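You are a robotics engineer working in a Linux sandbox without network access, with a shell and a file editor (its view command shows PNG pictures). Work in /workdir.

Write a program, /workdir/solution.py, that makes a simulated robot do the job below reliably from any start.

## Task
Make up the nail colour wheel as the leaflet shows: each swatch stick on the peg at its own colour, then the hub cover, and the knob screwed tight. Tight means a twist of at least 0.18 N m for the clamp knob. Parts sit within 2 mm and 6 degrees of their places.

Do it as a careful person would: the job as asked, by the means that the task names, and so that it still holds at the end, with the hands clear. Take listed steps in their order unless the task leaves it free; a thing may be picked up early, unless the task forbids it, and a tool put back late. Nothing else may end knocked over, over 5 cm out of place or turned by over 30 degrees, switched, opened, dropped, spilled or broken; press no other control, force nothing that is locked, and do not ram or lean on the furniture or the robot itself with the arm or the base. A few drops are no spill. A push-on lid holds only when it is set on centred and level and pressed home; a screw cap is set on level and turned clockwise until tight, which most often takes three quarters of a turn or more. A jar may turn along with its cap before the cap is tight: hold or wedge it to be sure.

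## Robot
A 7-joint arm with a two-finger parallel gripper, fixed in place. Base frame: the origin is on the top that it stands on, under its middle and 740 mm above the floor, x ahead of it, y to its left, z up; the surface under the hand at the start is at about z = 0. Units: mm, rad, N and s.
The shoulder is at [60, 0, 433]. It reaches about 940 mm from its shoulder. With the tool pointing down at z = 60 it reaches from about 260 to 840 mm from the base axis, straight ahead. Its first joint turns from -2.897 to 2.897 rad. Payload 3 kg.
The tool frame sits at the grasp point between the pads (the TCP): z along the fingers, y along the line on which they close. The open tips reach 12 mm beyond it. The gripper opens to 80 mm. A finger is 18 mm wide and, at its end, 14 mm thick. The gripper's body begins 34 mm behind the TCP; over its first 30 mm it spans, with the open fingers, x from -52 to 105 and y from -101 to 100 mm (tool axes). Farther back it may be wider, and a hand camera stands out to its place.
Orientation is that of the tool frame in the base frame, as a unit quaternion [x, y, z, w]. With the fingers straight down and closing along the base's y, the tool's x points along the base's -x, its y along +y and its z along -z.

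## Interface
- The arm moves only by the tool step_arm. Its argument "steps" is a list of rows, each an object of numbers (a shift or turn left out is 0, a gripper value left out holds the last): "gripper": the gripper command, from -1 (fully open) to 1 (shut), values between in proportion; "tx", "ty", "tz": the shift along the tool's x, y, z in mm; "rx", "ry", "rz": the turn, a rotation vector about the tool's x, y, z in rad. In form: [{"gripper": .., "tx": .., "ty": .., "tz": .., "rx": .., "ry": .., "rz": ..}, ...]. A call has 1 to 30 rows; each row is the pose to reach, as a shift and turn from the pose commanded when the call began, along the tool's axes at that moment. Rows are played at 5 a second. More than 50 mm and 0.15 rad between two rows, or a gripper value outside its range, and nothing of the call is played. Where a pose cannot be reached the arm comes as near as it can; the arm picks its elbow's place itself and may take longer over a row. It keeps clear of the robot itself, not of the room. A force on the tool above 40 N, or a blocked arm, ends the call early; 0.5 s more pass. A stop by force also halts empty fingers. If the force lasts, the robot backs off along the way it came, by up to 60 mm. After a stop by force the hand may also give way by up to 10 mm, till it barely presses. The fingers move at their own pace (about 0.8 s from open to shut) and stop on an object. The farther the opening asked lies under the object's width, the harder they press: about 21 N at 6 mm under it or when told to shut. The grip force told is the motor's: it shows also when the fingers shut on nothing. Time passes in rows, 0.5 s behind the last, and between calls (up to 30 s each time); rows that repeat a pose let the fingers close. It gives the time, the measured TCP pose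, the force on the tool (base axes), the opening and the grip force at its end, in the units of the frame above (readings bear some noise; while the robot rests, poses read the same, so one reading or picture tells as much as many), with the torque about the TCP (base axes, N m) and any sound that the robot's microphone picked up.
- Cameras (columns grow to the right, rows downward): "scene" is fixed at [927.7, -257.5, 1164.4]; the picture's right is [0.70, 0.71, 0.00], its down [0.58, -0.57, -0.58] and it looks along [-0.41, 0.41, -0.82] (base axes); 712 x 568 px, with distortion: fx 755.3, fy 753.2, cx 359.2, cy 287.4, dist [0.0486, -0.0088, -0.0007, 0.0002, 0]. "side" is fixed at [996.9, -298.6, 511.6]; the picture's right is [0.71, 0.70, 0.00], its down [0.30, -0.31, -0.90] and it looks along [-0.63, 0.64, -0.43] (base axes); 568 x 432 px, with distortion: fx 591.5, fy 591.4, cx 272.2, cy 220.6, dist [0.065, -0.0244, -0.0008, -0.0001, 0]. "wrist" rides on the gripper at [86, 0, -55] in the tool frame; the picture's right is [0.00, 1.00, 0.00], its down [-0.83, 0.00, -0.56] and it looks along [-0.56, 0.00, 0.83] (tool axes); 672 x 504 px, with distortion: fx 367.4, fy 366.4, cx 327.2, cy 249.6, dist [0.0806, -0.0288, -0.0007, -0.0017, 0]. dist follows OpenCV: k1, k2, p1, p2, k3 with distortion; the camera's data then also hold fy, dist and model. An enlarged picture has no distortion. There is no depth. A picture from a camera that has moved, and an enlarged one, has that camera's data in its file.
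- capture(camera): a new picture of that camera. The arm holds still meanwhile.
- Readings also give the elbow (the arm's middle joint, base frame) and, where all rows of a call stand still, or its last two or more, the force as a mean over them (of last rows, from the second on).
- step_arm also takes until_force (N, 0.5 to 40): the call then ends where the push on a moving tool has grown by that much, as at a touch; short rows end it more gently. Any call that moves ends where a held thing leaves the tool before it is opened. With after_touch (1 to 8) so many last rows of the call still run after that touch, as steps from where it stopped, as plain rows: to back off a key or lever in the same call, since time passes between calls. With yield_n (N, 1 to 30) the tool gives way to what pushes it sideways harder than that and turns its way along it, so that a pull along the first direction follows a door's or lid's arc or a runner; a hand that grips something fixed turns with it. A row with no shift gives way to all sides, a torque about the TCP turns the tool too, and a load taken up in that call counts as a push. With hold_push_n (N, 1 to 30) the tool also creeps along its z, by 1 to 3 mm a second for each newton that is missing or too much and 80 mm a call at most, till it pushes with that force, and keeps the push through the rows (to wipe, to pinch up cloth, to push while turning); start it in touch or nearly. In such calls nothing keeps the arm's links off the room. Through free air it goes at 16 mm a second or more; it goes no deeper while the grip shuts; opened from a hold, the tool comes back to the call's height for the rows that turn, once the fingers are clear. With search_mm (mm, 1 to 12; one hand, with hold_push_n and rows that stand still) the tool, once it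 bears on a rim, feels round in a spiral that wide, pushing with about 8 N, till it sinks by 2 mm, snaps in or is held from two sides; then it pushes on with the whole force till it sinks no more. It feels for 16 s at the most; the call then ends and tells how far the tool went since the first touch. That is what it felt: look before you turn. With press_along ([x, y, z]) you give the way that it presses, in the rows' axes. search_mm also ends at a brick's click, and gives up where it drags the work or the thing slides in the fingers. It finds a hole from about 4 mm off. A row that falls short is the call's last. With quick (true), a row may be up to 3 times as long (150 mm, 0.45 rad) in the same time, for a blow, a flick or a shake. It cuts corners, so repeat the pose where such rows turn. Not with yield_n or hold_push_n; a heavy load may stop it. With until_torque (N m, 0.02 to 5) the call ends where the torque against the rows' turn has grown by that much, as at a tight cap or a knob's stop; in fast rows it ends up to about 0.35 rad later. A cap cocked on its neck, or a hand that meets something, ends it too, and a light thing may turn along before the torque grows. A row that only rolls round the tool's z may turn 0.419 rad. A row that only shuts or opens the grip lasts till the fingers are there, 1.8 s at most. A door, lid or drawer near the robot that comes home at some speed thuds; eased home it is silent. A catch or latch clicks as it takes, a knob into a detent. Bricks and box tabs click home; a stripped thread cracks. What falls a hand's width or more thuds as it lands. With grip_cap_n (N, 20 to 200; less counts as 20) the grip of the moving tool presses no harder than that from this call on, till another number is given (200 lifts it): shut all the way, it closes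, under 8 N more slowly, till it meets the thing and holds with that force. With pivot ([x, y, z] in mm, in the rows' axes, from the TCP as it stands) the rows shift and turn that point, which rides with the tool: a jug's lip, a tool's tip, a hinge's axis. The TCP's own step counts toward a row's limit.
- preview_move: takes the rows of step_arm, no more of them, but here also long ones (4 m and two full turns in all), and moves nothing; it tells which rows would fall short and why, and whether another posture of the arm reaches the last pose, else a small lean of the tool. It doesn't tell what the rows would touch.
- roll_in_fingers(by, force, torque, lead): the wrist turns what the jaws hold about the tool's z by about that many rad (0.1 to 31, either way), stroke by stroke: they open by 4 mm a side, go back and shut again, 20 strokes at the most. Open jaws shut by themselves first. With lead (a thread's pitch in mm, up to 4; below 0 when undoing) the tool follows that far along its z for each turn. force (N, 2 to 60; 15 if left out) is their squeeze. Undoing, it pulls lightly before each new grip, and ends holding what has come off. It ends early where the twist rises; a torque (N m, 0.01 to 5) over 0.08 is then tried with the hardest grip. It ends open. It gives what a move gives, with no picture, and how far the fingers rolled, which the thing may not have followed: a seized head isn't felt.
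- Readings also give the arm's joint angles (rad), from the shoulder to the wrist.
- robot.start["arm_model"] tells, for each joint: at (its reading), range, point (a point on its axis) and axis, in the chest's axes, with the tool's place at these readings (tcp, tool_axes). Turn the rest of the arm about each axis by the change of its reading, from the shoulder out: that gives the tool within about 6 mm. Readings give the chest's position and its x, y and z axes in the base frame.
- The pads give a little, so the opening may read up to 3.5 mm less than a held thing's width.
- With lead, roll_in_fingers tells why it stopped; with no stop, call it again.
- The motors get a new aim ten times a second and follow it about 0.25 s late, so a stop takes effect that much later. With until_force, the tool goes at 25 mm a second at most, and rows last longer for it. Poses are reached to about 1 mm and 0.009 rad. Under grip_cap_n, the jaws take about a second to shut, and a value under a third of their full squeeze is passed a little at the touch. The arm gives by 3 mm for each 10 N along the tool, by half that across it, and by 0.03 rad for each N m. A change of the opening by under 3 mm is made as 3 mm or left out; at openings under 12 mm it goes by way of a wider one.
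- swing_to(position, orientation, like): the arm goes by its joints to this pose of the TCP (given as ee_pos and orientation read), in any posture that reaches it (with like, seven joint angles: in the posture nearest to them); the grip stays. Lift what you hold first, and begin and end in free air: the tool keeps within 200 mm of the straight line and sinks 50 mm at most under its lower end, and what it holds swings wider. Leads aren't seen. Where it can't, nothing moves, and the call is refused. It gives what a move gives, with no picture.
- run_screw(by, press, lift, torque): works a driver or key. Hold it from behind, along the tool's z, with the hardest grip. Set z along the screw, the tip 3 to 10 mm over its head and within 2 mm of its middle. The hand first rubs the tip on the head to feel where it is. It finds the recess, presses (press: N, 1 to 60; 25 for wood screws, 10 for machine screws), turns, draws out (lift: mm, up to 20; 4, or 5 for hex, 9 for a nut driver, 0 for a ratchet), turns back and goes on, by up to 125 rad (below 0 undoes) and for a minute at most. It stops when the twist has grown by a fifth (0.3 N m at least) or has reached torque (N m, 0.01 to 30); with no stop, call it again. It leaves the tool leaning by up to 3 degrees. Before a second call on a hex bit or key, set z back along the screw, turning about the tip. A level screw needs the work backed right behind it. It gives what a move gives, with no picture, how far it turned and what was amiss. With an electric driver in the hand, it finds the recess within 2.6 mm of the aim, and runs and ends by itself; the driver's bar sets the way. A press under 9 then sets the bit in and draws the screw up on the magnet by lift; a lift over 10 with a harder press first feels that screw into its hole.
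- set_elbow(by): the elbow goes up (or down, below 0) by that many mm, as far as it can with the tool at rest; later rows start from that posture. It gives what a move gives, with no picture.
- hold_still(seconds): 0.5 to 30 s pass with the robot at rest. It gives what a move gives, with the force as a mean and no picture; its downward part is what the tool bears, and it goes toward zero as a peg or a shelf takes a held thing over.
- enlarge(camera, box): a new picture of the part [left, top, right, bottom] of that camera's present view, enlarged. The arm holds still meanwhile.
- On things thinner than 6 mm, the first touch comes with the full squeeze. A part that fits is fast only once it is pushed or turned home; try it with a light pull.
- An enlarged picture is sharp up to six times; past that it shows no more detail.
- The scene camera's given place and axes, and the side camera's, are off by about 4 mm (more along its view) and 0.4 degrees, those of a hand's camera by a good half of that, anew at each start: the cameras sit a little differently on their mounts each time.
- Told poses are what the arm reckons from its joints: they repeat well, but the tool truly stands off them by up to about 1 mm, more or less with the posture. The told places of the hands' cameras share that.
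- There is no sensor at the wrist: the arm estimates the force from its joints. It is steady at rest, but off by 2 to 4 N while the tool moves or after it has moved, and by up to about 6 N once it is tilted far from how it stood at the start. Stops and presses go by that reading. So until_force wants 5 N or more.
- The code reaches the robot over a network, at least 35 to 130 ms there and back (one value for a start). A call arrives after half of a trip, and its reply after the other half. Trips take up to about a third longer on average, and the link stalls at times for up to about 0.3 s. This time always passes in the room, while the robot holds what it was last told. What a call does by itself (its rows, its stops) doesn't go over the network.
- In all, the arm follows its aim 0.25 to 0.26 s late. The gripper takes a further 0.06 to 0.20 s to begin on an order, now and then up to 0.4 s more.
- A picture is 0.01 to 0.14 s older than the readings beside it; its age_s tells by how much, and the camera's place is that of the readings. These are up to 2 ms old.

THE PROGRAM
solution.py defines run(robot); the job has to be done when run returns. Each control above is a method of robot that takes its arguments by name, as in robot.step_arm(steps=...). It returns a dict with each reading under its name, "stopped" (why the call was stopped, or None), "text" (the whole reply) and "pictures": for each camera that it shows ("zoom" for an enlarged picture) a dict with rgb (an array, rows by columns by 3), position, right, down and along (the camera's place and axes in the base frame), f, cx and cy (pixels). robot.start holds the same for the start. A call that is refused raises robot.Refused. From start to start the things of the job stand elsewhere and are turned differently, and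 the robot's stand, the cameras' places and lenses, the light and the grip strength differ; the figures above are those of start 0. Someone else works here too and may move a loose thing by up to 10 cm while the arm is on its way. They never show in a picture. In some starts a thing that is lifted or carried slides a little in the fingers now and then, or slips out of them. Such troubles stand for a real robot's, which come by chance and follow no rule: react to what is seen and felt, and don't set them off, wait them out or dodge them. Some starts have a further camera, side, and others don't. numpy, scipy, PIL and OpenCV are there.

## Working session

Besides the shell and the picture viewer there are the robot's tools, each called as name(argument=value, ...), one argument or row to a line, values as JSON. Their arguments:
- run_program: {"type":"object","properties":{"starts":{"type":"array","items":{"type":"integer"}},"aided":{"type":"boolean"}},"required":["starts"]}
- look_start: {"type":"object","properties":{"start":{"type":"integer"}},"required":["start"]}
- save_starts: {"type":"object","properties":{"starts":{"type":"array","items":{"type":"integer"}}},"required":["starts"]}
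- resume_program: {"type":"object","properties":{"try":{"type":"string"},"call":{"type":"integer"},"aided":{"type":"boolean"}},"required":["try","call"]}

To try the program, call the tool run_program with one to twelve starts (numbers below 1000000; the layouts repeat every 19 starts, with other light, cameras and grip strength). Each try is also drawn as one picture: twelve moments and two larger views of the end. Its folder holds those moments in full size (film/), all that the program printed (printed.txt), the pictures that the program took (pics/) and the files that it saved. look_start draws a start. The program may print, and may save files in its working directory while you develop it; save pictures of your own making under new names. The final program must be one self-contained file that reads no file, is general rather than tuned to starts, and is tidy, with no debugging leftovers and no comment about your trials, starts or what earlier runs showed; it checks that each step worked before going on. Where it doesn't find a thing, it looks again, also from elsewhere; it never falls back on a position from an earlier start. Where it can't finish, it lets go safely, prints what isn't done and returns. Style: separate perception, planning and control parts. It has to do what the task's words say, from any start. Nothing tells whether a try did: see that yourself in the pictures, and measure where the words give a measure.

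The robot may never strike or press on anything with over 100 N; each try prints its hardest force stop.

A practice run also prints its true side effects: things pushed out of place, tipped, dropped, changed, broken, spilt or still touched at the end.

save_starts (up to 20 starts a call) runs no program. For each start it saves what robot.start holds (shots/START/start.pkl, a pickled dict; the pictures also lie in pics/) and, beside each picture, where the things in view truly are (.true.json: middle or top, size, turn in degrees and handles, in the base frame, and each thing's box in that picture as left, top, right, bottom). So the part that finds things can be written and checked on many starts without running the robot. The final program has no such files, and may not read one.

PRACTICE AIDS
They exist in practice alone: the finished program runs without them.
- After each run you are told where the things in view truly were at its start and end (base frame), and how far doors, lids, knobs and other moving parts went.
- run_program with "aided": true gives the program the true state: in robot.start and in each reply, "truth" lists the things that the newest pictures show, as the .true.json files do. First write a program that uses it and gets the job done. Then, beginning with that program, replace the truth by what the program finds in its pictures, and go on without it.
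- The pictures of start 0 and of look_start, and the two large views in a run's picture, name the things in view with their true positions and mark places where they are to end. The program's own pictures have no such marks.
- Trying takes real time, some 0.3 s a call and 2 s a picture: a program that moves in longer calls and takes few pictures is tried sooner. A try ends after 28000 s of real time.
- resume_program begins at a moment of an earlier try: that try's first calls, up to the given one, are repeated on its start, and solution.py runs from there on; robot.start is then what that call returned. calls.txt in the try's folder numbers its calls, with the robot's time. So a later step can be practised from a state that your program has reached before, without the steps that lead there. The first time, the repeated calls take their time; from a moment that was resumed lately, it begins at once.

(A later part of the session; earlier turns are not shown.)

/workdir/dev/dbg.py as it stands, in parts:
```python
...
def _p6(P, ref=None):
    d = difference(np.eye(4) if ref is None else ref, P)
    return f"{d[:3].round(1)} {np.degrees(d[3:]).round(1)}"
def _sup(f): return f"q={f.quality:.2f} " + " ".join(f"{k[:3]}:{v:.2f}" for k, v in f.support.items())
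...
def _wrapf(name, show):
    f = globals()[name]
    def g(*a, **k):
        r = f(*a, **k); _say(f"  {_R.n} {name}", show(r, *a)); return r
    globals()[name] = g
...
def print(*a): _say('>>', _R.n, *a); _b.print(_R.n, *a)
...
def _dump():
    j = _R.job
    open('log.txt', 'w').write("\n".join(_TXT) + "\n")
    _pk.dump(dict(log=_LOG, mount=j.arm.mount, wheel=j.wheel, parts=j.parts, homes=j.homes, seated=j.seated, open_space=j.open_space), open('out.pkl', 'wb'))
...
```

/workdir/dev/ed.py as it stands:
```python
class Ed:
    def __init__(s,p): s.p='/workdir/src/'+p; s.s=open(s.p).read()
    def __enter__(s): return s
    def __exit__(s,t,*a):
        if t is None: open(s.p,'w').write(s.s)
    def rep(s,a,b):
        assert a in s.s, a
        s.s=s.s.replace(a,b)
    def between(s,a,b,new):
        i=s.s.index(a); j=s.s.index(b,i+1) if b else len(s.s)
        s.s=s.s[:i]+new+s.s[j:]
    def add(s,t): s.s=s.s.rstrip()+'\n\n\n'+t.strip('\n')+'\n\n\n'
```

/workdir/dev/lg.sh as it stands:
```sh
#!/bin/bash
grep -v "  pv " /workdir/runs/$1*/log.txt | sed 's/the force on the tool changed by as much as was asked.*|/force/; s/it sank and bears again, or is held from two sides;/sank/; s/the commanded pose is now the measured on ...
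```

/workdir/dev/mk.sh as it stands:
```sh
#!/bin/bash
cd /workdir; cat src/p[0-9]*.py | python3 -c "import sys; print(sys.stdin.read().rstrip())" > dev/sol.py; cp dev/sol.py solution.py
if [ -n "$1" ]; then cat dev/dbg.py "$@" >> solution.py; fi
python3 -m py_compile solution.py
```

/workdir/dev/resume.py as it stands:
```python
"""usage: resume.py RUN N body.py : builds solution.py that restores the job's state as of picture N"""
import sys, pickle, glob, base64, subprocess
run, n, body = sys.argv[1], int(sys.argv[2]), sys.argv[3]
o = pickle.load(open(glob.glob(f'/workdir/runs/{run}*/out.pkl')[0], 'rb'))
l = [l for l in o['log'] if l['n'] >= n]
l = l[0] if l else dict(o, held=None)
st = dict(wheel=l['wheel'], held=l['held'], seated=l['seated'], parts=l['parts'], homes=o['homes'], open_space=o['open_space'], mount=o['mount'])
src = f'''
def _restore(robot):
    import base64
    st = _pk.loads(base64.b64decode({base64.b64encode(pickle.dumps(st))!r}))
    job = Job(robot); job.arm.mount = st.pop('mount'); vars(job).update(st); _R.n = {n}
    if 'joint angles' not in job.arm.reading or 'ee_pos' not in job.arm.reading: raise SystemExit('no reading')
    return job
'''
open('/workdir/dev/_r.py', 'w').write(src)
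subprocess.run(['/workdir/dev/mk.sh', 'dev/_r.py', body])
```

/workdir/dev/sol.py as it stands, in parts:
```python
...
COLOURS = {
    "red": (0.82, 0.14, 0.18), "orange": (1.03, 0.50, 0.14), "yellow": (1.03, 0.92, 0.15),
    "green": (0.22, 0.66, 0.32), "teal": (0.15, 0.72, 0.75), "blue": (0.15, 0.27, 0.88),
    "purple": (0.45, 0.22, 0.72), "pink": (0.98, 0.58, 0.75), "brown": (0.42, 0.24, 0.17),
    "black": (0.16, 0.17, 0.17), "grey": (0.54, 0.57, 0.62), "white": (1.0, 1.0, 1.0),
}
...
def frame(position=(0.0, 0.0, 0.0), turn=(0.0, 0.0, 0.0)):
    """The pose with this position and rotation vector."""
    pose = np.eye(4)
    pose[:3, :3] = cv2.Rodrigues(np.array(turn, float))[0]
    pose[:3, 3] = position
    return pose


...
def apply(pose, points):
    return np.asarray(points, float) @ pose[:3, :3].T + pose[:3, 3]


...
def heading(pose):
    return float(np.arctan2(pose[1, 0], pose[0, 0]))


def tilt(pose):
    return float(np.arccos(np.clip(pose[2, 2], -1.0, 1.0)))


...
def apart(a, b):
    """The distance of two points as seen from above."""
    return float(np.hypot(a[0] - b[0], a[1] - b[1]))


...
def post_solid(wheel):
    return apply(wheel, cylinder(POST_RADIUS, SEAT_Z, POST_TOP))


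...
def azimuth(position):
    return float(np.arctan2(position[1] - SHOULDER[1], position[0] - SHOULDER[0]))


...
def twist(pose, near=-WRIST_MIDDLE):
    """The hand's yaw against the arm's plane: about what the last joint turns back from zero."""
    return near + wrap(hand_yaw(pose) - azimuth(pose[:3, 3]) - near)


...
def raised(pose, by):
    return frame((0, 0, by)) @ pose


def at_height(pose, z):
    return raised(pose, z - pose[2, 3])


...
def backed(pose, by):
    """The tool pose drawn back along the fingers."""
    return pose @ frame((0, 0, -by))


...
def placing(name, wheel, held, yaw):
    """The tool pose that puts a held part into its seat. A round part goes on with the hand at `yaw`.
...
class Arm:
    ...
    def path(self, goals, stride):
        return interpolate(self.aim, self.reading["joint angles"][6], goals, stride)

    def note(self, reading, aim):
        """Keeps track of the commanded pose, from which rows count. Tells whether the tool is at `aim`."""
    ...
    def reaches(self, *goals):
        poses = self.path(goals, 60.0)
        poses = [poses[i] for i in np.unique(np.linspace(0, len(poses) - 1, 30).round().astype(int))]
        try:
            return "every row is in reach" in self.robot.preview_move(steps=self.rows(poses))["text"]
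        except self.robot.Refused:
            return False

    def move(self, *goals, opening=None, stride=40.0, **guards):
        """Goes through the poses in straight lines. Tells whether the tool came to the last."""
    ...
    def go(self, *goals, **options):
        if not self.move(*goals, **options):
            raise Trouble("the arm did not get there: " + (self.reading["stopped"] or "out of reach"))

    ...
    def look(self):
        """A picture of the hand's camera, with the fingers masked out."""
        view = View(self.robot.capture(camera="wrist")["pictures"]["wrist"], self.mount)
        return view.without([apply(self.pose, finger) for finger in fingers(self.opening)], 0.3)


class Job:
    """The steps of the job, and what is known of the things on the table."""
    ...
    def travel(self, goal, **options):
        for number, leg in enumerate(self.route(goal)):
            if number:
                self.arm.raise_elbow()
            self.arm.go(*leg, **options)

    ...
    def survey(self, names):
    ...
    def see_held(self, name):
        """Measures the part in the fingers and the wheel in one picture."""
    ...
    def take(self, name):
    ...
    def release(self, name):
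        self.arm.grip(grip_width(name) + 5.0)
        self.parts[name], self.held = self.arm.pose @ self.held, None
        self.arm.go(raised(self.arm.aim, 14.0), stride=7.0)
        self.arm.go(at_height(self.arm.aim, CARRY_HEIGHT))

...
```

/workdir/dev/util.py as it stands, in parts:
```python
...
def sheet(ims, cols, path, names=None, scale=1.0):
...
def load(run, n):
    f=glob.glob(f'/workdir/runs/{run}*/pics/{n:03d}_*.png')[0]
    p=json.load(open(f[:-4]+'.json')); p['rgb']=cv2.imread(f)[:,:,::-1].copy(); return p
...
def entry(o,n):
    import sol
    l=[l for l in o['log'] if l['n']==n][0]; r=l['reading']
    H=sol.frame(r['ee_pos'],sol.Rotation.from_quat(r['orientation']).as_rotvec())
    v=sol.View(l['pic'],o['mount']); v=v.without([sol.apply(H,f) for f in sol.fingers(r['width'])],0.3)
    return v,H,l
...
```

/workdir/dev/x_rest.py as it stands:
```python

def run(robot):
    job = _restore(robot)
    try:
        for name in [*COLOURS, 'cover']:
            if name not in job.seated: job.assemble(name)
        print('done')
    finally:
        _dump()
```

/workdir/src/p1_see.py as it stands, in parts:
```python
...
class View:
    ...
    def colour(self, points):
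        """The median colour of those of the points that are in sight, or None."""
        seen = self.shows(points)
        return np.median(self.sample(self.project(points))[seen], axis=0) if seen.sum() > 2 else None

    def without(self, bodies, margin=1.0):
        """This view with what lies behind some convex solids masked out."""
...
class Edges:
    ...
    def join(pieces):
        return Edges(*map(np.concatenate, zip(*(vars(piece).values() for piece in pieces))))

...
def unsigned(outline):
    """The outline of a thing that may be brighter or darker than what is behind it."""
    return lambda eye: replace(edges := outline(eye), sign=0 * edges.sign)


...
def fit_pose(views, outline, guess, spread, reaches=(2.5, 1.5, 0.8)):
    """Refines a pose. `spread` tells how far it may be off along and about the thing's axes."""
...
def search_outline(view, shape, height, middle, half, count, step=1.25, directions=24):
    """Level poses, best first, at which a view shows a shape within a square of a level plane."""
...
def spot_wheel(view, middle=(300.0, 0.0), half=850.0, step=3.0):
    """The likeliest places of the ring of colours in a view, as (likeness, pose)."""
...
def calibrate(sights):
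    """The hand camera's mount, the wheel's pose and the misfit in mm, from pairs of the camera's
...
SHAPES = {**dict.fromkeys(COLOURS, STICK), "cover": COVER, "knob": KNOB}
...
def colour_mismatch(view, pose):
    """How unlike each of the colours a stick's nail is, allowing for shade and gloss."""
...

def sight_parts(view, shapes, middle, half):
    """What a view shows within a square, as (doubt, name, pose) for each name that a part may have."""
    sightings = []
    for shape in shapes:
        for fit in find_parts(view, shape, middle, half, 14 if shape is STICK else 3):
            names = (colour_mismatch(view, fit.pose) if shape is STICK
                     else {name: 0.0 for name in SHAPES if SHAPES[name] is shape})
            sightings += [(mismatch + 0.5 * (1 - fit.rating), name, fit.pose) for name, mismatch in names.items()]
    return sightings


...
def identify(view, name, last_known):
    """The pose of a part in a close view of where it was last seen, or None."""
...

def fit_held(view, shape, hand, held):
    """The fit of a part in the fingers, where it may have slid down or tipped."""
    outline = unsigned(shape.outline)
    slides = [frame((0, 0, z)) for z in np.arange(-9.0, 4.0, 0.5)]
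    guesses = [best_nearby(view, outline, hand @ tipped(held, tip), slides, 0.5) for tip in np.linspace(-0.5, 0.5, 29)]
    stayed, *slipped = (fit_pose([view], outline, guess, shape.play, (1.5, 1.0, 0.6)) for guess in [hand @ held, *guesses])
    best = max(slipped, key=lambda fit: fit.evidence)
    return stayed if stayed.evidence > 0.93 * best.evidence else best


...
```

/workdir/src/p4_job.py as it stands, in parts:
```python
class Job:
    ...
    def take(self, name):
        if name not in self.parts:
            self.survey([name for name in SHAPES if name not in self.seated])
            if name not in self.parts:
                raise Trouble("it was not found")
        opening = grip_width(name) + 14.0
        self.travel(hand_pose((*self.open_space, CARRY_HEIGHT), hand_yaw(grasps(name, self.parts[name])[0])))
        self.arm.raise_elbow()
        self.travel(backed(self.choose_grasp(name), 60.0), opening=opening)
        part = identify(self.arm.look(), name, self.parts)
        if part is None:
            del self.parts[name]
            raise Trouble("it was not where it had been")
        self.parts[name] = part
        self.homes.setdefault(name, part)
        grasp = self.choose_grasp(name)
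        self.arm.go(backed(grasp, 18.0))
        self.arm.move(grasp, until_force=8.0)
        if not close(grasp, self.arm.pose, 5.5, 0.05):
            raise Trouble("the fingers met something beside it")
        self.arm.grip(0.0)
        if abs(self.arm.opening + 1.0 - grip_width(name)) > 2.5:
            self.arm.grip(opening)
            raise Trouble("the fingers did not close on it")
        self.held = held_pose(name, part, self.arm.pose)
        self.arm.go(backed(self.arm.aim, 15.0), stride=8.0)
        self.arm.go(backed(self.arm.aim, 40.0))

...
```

```bash
cd /workdir && python3 - <<'E'
import sys; sys.path.insert(0,'dev')
from ed import Ed
with Ed('p1_see.py') as e:
    e.rep('''def fit_held(view''','''def identify_askew(views, name, near, half):
    """The fit of a part that may lie tilted and at any height, from views that differ, or None."""
    shape = replace(SHAPES[name], outline=unsigned(SHAPES[name].outline))
    spread = (3.0, 3.0, 8.0, 0.1, 0.2, 0.08 if name in COLOURS else 0.0)
    fits = []
    for view, support in product(views, np.arange(0.0, 45.0, 7.0)):
        for guess in search_outline(view, shape, support + shape.thickness, near, half, 8):
            fit = fit_pose([view], shape.outline, guess, spread, (3.0, 2.0, 1.2))
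            if fit.quality > 0.6 and (name not in COLOURS or may_be(view, fit.pose, name)):
                fits.append(fit_pose(views, shape.outline, fit.pose, spread, (4.0, 2.5, 1.5, 0.8)))
    return max((fit for fit in fits if fit.rating > 0.7), key=lambda fit: fit.evidence, default=None)


def fit_held(view''')
    e.rep('''def sight_parts(''','''def may_be(view, pose, name):
    """Whether a stick's nail may have this colour."""
    mismatch = colour_mismatch(view, pose)
    return bool(mismatch) and mismatch[name] < min(mismatch.values()) + 0.1


def sight_parts(''')
E
dev/mk.sh; cd dev; cat > t_c.py <<'E'
import pickle, numpy as np, cv2, sol, time, glob
from sol import *
from util import *
S=lambda f: " ".join(f"{k[:3]}:{v:.1f}" for k,v in f.support.items())
for run,ns,name,seated,near in [('014',[357,362],'black',9,(345,267)),('014',[362],'black',9,(345,267)),('014',[357],'black',9,(345,267)),('011',[98,125],'orange',1,(413,271)),('011',[98],'orange',1,(413,271))]:
    o=pickle.load(open(glob.glob(f'../runs/{run}*/out.pkl')[0],'rb'))
    vs=[entry(o,n)[0] for n in ns]; l=entry(o,ns[0])[2]
    t=min([t for t in l['truth'] if 'stick' in t['name']],key=lambda t:apart(t['centre'],near))
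    t0=time.time(); f=identify_askew(vs,name,near,60.)
    print(run,ns,t['centre'],t['yaw'],t['tilt'],f and (apply(f.pose,(38.6,0,-1.2)).round(1),round(np.degrees(heading(f.pose)),1),round(np.degrees(tilt(f.pose)),1),round(f.rating,2),S(f)),round(time.time()-t0,1))
E
python3 t_c.py
```

```text
014 [357, 362] [345.0, 267.0, 26.0] -167.0 8 (array([345.6, 267. ,  25.7]), np.float64(-167.5), np.float64(8.1), 0.94, 'end:0.6 hol:1.0 nai:1.0 roo:1.0 sid:1.0') 2.7
014 [362] [345.0, 267.0, 26.0] -167.0 8 (array([346. , 267. ,  27.1]), np.float64(-167.5), np.float64(9.3), 0.95, 'end:0.6 hol:1.0 nai:1.0 roo:1.0 sid:1.0') 1.2
014 [357] [345.0, 267.0, 26.0] -167.0 8 (array([346. , 267.1,  26.2]), np.float64(-167.5), np.float64(8.4), 0.98, 'end:1.0 hol:1.0 nai:1.0 roo:1.0 sid:0.9') 1.2
011 [98, 125] [413.0, 271.0, 26.0] -122.0 9 (array([411.2, 267.3,  22.1]), np.float64(-122.8), np.float64(11.6), 0.8, 'end:0.6 hol:0.5 nai:1.0 roo:0.5 sid:1.0') 2.4
011 [98] [413.0, 271.0, 26.0] -122.0 9 (array([412.7, 269.5,  24. ]), np.float64(-122.6), np.float64(10.2), 0.98, 'end:0.8 hol:1.0 nai:1.0 roo:1.0 sid:1.0') 1.2
```

```bash
cd /workdir && python3 - <<'E'
import sys; sys.path.insert(0,'dev')
from ed import Ed
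with Ed('p4_job.py') as e:
    e.between('''        part = identify(self.arm.look(), name, self.parts)
''','''        if part is None:
            del''','''        views = [self.arm.look()]
        part = None if name in self.homes else identify(views[0], name, self.parts)
        if part is None:
            self.arm.go(next(pose for pose in (self.arm.aim @ frame((0, side, -20.0)) for side in (45.0, -45.0, 0.0))
                             if self.arm.reaches(pose)))
            views = [view.without([post_solid(self.wheel)]) for view in (*views, self.arm.look())]
            fit = identify_askew(views, name, apply(self.parts[name], SHAPES[name].middle), 70.0)
            part = fit and fit.pose
''')
    e.rep('''        self.arm.go(backed(grasp, 18.0))''','''        self.arm.go(backed(grasp, 50.0), backed(grasp, 18.0))''')
E
cat >> dev/dbg.py <<'E'
_wrapf('identify_askew', lambda r, v, name, *a: f"{name} " + ('None' if r is None else f"{_p6(r.pose)} {_sup(r)}"))
E
python3 dev/resume.py 014_start6 358 dev/x_rest.py; sed -n '1,2p;355,359p' runs/014_start6/calls.txt
```

```text
1 2.4 s step_arm
2 5.0 s step_arm
355 424.3 s step_arm
356 425.5 s step_arm
357 425.6 s capture
358 427.2 s step_arm
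359 428.3 s set_elbow
```

resume_program(
  try="014_start6",
  call=357,
  aided=true,
)

```text
start 6: the program ran to its end; ended at 640 s after 345 calls; force stops 0; side effects: none; picture: runs/015_start6/film.png
truly, at the start (base frame, mm): colour wheel base middle [415.0, 280.0, 30.0], turned 11.0 degrees; swatch stick middle [190.0, 207.0, 34.0], turned 170.0 degrees; swatch stick middle [661.0, 312.0, 34.0], turned -12.0 degrees; swatch stick middle [210.0, 319.0, 34.0], turned 170.0 degrees; swatch stick middle [184.0, 170.0, 34.0], turned 170.0 degrees; swatch stick middle [677.0, 387.0, 34.0], turned -12.0 degrees; swatch stick middle [644.0, 238.0, 34.0], turned -12.0 degrees; swatch stick middle [203.0, 282.0, 34.0], turned 170.0 degrees; swatch stick middle [636.0, 201.0, 34.0], turned -12.0 degrees; swatch stick middle [216.0, 357.0, 34.0], turned 170.0 degrees; swatch stick middle [669.0, 349.0, 34.0], turned -12.0 degrees; swatch stick middle [197.0, 244.0, 34.0], turned 170.0 degrees; swatch stick middle [653.0, 275.0, 34.0], turned -12.0 degrees; hub cover middle [87.0, 283.0, 31.0], turned 170.0 degrees; clamp knob middle [765.0, 250.0, 31.0], turned 168.0 degrees
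truly, at the end (base frame, mm): colour wheel base middle [415.0, 280.0, 30.0], turned 11.0 degrees; swatch stick middle [401.0, 349.0, 24.0], turned 101.0 degrees; swatch stick middle [438.0, 346.0, 24.0], turned 71.0 degrees; swatch stick middle [467.0, 326.0, 24.0], turned 41.0 degrees; swatch stick middle [483.0, 294.0, 24.0], turned 11.0 degrees; swatch stick middle [481.0, 258.0, 24.0], turned -19.0 degrees; swatch stick middle [461.0, 228.0, 24.0], turned -49.0 degrees; swatch stick middle [428.0, 212.0, 24.0], turned -80.0 degrees; swatch stick middle [391.0, 214.0, 24.0], turned -109.0 degrees; swatch stick middle [362.0, 235.0, 24.0], turned -139.0 degrees; swatch stick middle [346.0, 267.0, 24.0], turned -169.0 degrees; swatch stick middle [349.0, 303.0, 24.0], turned 161.0 degrees; swatch stick middle [369.0, 333.0, 24.0], turned 131.0 degrees; hub cover middle [415.0, 280.0, 36.0], turned 130.0 degrees; clamp knob middle [765.0, 250.0, 31.0], turned 168.0 degrees; colour wheel parts board middle [148.0, 272.0, 16.0], turned -10.0 degrees
366 black: it was not where it had been
703 done
```

```bash
cd /workdir; dev/lg.sh 015_start6 170 | sed -n '1,14p'; dev/lg.sh 015_start6 170| grep -B1 -A14 "identify cover"; grep -c "  pv " runs/015_start6/log.txt; tail -2 runs/015_start6/calls.txt;  grep "  pv " runs/015_start6/log.txt | tail -5 | cut -c1-150
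```

```text
  366 identify_askew black None
>> 366 black: it was not where it had been
  390 identify_askew black [631.3 357.8  35.5] [  0.6   0.3 -12.5] q=0.97 end:1.00 hol:1.00 nai:0.91 roo:1.00 sid:0.99
  401 fit_held [-0.2 -0.2 -1.6] [0.1 2.1 0.1] q=0.98 end:1.00 hol:0.93 nai:1.00 roo:1.00 sid:1.00
  401 track_wheel [-0.1  0.   0. ] [ 0.   0.  -0.2]
  403 fit_held [-0.6  0.   0.4] [ 0.1  0.2 -0. ] q=0.98 end:1.00 hol:1.00 nai:1.00 roo:1.00 sid:0.92
  403 track_wheel [ 0.1  0.1 -0.1] [0. 0. 0.]
  409 track_wheel [ 0.1  0.1 -0.2] [0. 0. 0.]
  409 fit_seated black q=1.00 nai:1.00 roo:1.00 sid:1.00
  414 identify grey [235.5 237.9  35.7] [-1.1  0.1  0.6] [0.  0.  0.1]
  422 fit_held [ 0.4 -0.7 -0.3] [ 0.4 -0.2  0.2] q=0.94 end:1.00 hol:0.86 nai:0.89 roo:1.00 sid:1.00
  422 track_wheel [-0.2 -0.1 -0. ] [ 0.  0. -0.]
  424 fit_held [-0.5 -0.   0.2] [ 0.3  0.1 -0.1] q=1.00 end:1.00 hol:1.00 nai:1.00 roo:1.00 sid:1.00
  424 track_wheel [-0.  -0.1  0.1] [ 0.  0. -0.]
  457 fit_seated white q=0.95 nai:0.87 roo:1.00 sid:1.00
  476 identify cover [ 96.4 226.3  40.5] [ 11.8 -57.4   0.5] [ 0.  0. -0.]
  grasp cover [ 14.  17. -80.] -0.0
   [688 620s step_arm] [97.8, 229.0, 42.5] F=[-0.8, 1.7, 0.6] T=[-0.08, -0.03, 0.07] w=42.2 row 2: force 
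  695 fit_held [-0.1  0.1 -1.1] [  0.1 -19.    0. ] q=0.89 bor:0.90 bos:1.00 dis:0.83
  695 track_wheel [ 0.3 -0.1 -0.2] [0. 0. 0.]
  697 fit_held [-0.   0.1  0.2] [-0. -0. -0.] q=0.86 bor:1.00 bos:1.00 dis:0.70
  697 track_wheel [ 0.1 -0.5  0.1] [0. 0. 0.]
  703 track_wheel [-0.1  0.1  0.1] [ 0.   0.  -0.1]
  703 fit_seated cover q=0.74 dis:0.74
>> 703 done
217
701 640.0 s step_arm
702 640.1 s capture
   pv 680  row 30 (row 30: the arm would meet the robot's body; short by 18.0 mm and 0.0 rad; no clear posture reaches the last pose from here; it doe
   pv 681  row 30 (row 30: the arm would meet the robot's body; short by 15.0 mm and 0.0 rad; no clear posture reaches the last pose from here; it doe
   pv 682  row 30 (row 30: the arm would meet the robot's body; short by 18.0 mm and 0.0 rad; no clear posture reaches the last pose from here; it doe
   pv 683  row 29, 30 (row 29: the arm would meet the robot's body; short by 30.0 mm and 0.0 rad; no clear posture reaches the last pose from here)
   pv 684  row 29, 30 (row 29: the arm would meet the robot's body; short by 18.0 mm and 0.0 rad; no clear posture reaches the last pose from here; it
```

View /workdir/runs/015_start6/film.png

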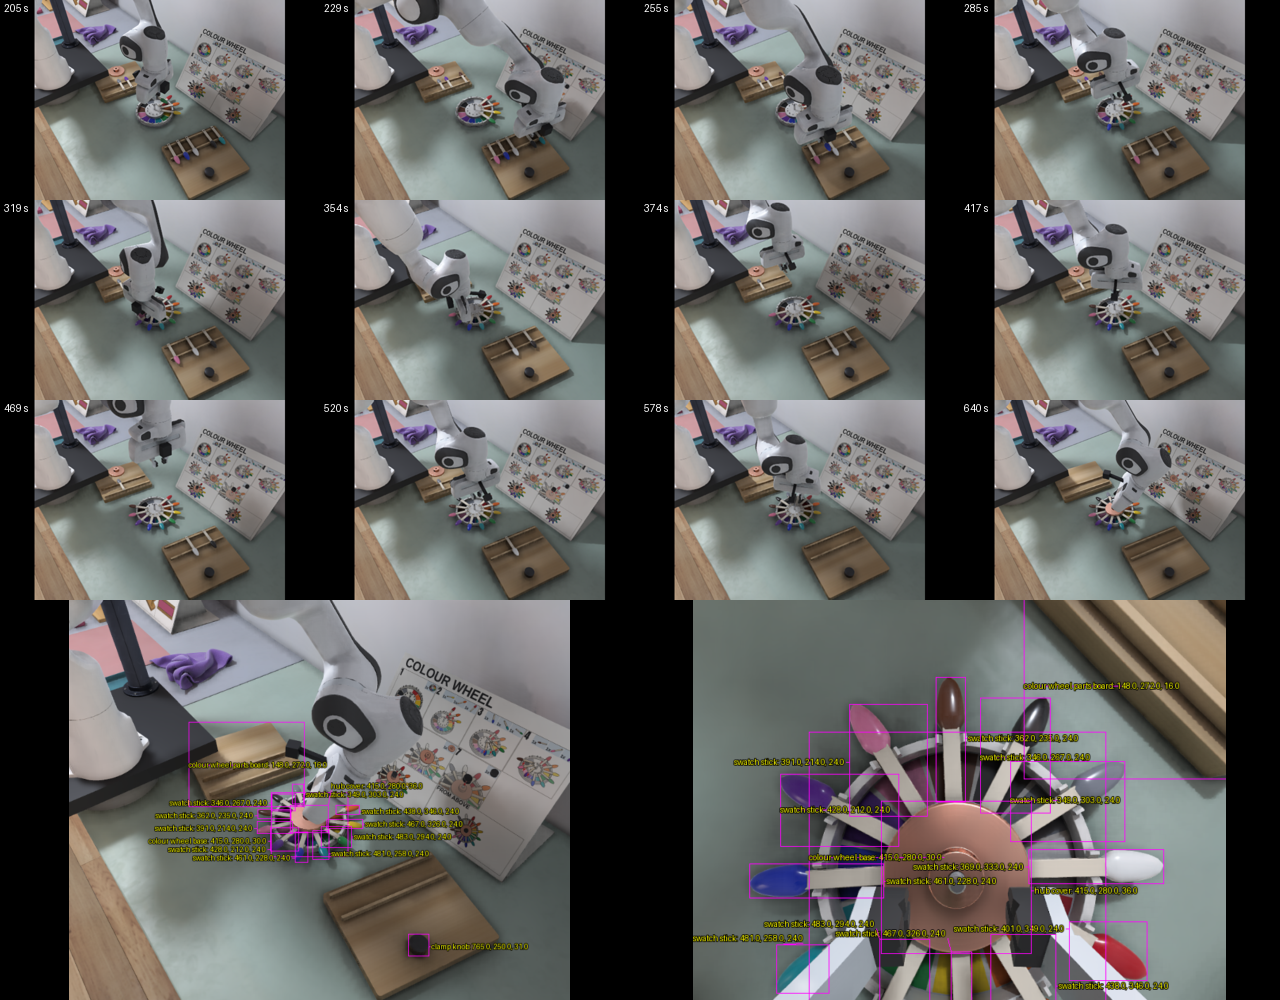

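```bash
cd /workdir && sed -n '194,196p;330,331p;340,344p;356,360p' runs/015_start6/calls.txt | tr '\n' ';'; echo; sed -n '194,196p;330,331p;340,344p;356,360p' runs/014_start6/calls.txt | tr '\n' ';'; echo; ls runs/015_start6; cd dev; python3 - <<'E'
import pickle, numpy as np, cv2, sol
from util import *
o=pickle.load(open('../runs/015_start6/out.pkl','rb'))
ns=[l['n'] for l in o['log']]
ims=[];names=[]
for n in [ns[0],476,695,697]:
    v,H,l=entry(o,n); print(n,H[:3,3].round(1),round(np.degrees(np.arccos(-H[2,2]))),[(t['centre'],t['tilt']) for t in l['truth'] if 'cover' in t['name']])
    ims.append(np.clip(v.image,0,255).astype(np.uint8)); names.append(n)
sheet(ims,2,'a.png',names,0.8)
E
```

```text
194 206.9 s step_arm;195 208.5 s step_arm;196 208.6 s capture;330 386.9 s capture;331 388.4 s step_arm;340 403.6 s step_arm;341 405.1 s step_arm;342 406.4 s step_arm;343 407.6 s step_arm;344 408.8 s step_arm;356 429.3 s step_arm;357 429.3 s capture;358 430.9 s step_arm;359 432.1 s set_elbow;360 432.2 s preview_move;
194 206.9 s step_arm;195 208.5 s step_arm;196 208.6 s capture;330 383.8 s capture;331 385.3 s step_arm;340 400.2 s step_arm;341 401.7 s step_arm;342 402.9 s step_arm;343 404.1 s step_arm;344 405.2 s step_arm;356 425.5 s step_arm;357 425.6 s capture;358 427.2 s step_arm;359 428.3 s set_elbow;360 428.4 s preview_move;
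calls.txt
film
film.png
log.txt
out.pkl
pics
printed.txt
solution.py
363 [339.9 265.3  87.8] 17 [([87.0, 283.0, 31.0], 0)]
476 [ 84.8 283.9  99.8] 0 [([95.0, 227.0, 31.0], 0)]
695 [416.6 281.9 119.3] 20 [([416.0, 282.0, 106.0], 20)]
697 [418.2 282.7  93.5] 39 [([414.0, 280.0, 81.0], 1)]
```

View /workdir/dev/a.png

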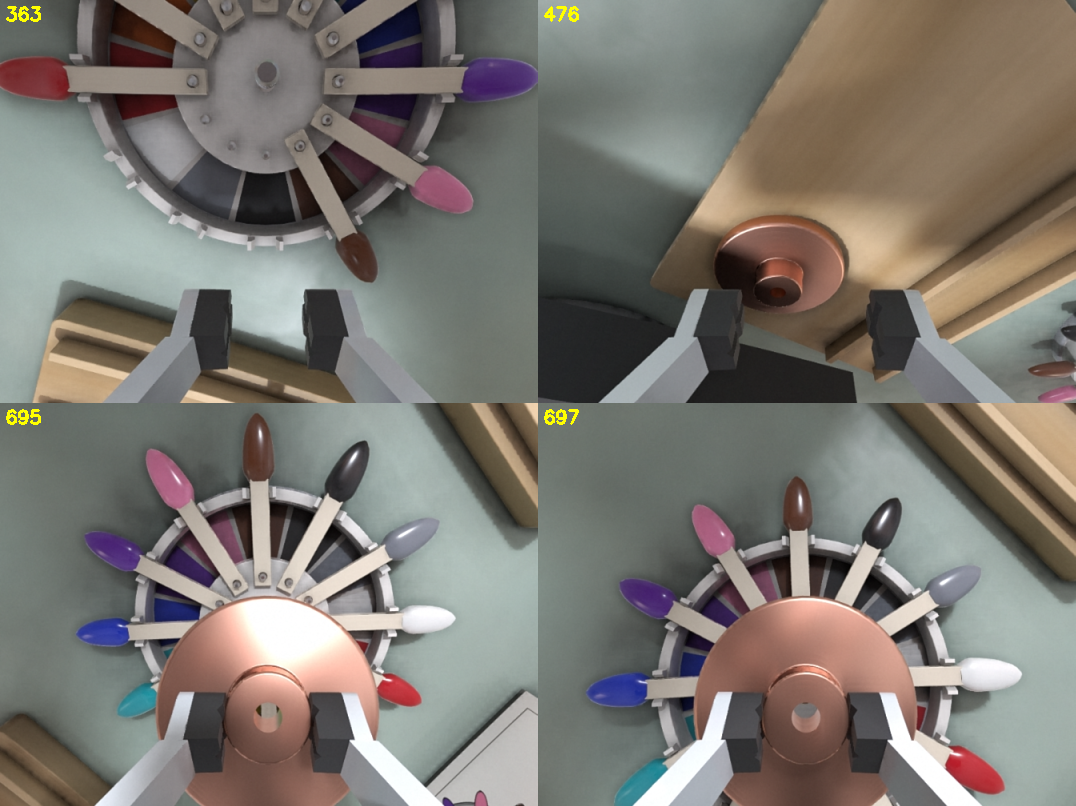

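```bash
cd /workdir && cat > dev/x_knob.py <<'E'

def run(robot):
    job = Job(robot); arm = job.arm; R = job.robot
    def st(tag):
        r = arm.reading; k = [t for t in (R.truth or []) if 'knob' in t['name'] or 'base' in t['name']]
        print(tag, r['time_s'], r['ee_pos'], 'tw', round(twist(arm.pose), 2), 'F', r['force'], 'T', r['ft_torque'], r['width'], r['grasp_force'], (r['stopped'] or '')[:90], r.get('sound', ''))
    def tr():
        arm.look(); print('   truth', [(t['centre'], t['yaw'], t['tilt']) for t in R.truth if 'knob' in t['name'] or 'base' in t['name'] or 'cover' in t['name']])
    try:
        job.spot_wheel(); job.calibrate(); job.survey(['cover', 'knob'])
        job.take('cover')
        yaw = azimuth(job.wheel[:3, 3])
        job.travel(at_height(placing('cover', job.wheel, job.held, yaw), 120)); job.see_held('cover')
        goal = placing('cover', job.wheel, job.held, yaw)
        arm.go(raised(goal, 38.0)); arm.move(raised(goal, -4), stride=4.0, until_force=6); st('cover down'); job.release('cover')
        job.seated.append('cover')
        job.take('knob')
        yaw += 3.2
        job.travel(at_height(placing('knob', job.wheel, job.held, yaw), 120)); job.see_held('knob')
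        job.travel(raised(placing('knob', job.wheel, job.held, yaw), 24)); job.see_held('knob')
        goal = placing('knob', job.wheel, job.held, yaw)
        print('goal', goal[:3, 3])
        arm.move(raised(goal, -4), stride=2.0, until_force=6); st('knob down'); tr()
        for i in range(4):
            arm.note(R.step_arm(steps=[dict(rz=0.25 * (k + 1)) for k in range(5)], hold_push_n=6), arm.aim @ frame(turn=(0, 0, 1.25))); st('turn')
        tr()
        for i in range(3):
            arm.note(R.roll_in_fingers(by=12.0, force=15, torque=0.3, lead=1.5), arm.aim); st('roll'); print(arm.reading['text'].split('time_s')[0], {k: v for k, v in arm.reading.items() if k not in robot.start and k not in ('text', 'pictures', 'truth')}); tr()
    finally:
        _dump()
E
dev/mk.sh dev/x_knob.py
```

```text
(no output)
```

run_program(
  starts=[13],
  aided=true,
)

```text
start 13: the program ran to its end; ended at 272 s after 88 calls; force stops 0; side effects: none; picture: runs/016_start13/film.png
truly, at the start (base frame, mm): colour wheel base middle [453.0, 334.0, 30.0], turned 177.0 degrees; swatch stick middle [206.0, 241.0, 34.0], turned 174.0 degrees; swatch stick middle [630.0, 305.0, 34.0], turned 1.0 degrees; swatch stick middle [217.0, 355.0, 34.0], turned 174.0 degrees; swatch stick middle [203.0, 204.0, 34.0], turned 174.0 degrees; swatch stick middle [629.0, 381.0, 34.0], turned 1.0 degrees; swatch stick middle [631.0, 229.0, 34.0], turned 1.0 degrees; swatch stick middle [214.0, 317.0, 34.0], turned 174.0 degrees; swatch stick middle [632.0, 191.0, 34.0], turned 1.0 degrees; swatch stick middle [221.0, 393.0, 34.0], turned 174.0 degrees; swatch stick middle [629.0, 343.0, 34.0], turned 1.0 degrees; swatch stick middle [210.0, 279.0, 34.0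], turned 174.0 degrees; swatch stick middle [630.0, 267.0, 34.0], turned 1.0 degrees; hub cover middle [97.0, 309.0, 31.0], turned 174.0 degrees; clamp knob middle [746.0, 268.0, 31.0], turned -179.0 degrees; colour wheel leaflet middle [402.0, 564.0, 133.0], turned 0.0 degrees
truly, at the end (base frame, mm): colour wheel base middle [458.0, 330.0, 30.0], turned 172.0 degrees; swatch stick middle [206.0, 241.0, 34.0], turned 174.0 degrees; swatch stick middle [630.0, 305.0, 34.0], turned 1.0 degrees; swatch stick middle [217.0, 355.0, 34.0], turned 174.0 degrees; swatch stick middle [203.0, 204.0, 34.0], turned 174.0 degrees; swatch stick middle [629.0, 381.0, 34.0], turned 1.0 degrees; swatch stick middle [631.0, 229.0, 34.0], turned 1.0 degrees; swatch stick middle [214.0, 317.0, 34.0], turned 174.0 degrees; swatch stick middle [632.0, 191.0, 34.0], turned 1.0 degrees; swatch stick middle [221.0, 393.0, 34.0], turned 174.0 degrees; swatch stick middle [629.0, 343.0, 34.0], turned 1.0 degrees; swatch stick middle [210.0, 279.0, 34.0], turned 174.0 degrees; swatch stick middle [630.0, 267.0, 34.0], turned 1.0 degrees; hub cover middle [458.0, 331.0, 34.0], turned 156.0 degrees; clamp knob middle [458.0, 330.0, 56.0], turned -162.0 degrees; colour wheel leaflet middle [402.0, 564.0, 133.0], turned 0.0 degrees
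54 cover down 82.4 [453.6, 335.3, 43.8] tw -0.0 F [0.1, 0.5, -0.1] T [0.15, 0.03, 0.13] 27.5 20.0 stopped in row 12: the force on the tool changed by as much as was asked; the commanded po 
75 goal [453.4956986  333.99681011  67.02353825]
76 knob down 114.3 [453.1, 333.4, 75.2] tw 3.2 F [-2.2, -3.3, -0.4] T [0.15, 0.03, -0.1] 31.1 19.9 stopped in row 10: the force on the tool changed by as much as was asked; the commanded po 
77    truth [([453.0, 333.0, 30.0], 177.0, 0), ([453.0, 334.0, 34.0], 161.0, 0), ([454.0, 334.0, 68.0], 24.0, 1)]
78 turn 116.2 [453.6, 332.5, 72.5] tw 1.95 F [-4.9, -6.0, 2.5] T [-0.32, 0.14, 0.02] 31.1 19.9  
79 turn 117.7 [453.1, 333.5, 70.9] tw 0.7 F [-3.9, -4.3, 2.4] T [0.1, -0.02, 0.07] 31.1 20.1  
80 turn 119.3 [453.3, 333.4, 69.9] tw -0.55 F [-4.1, -2.8, 5.5] T [-0.38, -0.04, 0.09] 31.1 20.1  
81 turn 120.9 [453.4, 333.3, 69.4] tw -1.79 F [-6.9, -6.9, 6.3] T [-0.11, 0.06, 0.13] 31.3 19.7  
82    truth [([453.0, 333.0, 30.0], 177.0, 0), ([453.0, 334.0, 34.0], 161.0, 0), ([453.0, 333.0, 63.0], 100.0, 0)]
83 roll 171.5 [455.4, 333.1, 67.6] tw -1.25 F [-0.5, 1.2, -0.3] T [-0.02, -0.16, -0.08] 48.2 0.1  
83  {'mean force': [-0.18, 1.34, -0.76], 'fingers rolled': 12.008, 'strokes': 5}
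84    truth [([456.0, 333.0, 30.0], 175.0, 0), ([456.0, 333.0, 34.0], 158.0, 0), ([456.0, 333.0, 61.0], 135.0, 0)]
85 roll 221.2 [457.5, 330.9, 64.2] tw -0.69 F [-1.9, 0.1, -0.4] T [-0.01, -0.19, -0.08] 48.2 0.1  
85  {'mean force': [-2.67, 0.82, -0.24], 'fingers rolled': 12.008, 'strokes': 5}
86    truth [([458.0, 331.0, 30.0], 173.0, 0), ([457.0, 332.0, 34.0], 157.0, 0), ([458.0, 331.0, 58.0], 168.0, 0)]
87 roll 271.5 [458.5, 330.1, 62.1] tw -0.14 F [-1.8, -0.7, 1.9] T [-0.08, -0.09, 0.01] 47.9 0.1  
87  {'mean force': [-1.37, -0.22, 1.0], 'fingers rolled': 12.008, 'strokes': 6}
88    truth [([458.0, 330.0, 30.0], 172.0, 0), ([458.0, 331.0, 34.0], 156.0, 0), ([458.0, 330.0, 56.0], -162.0, 0)]
```

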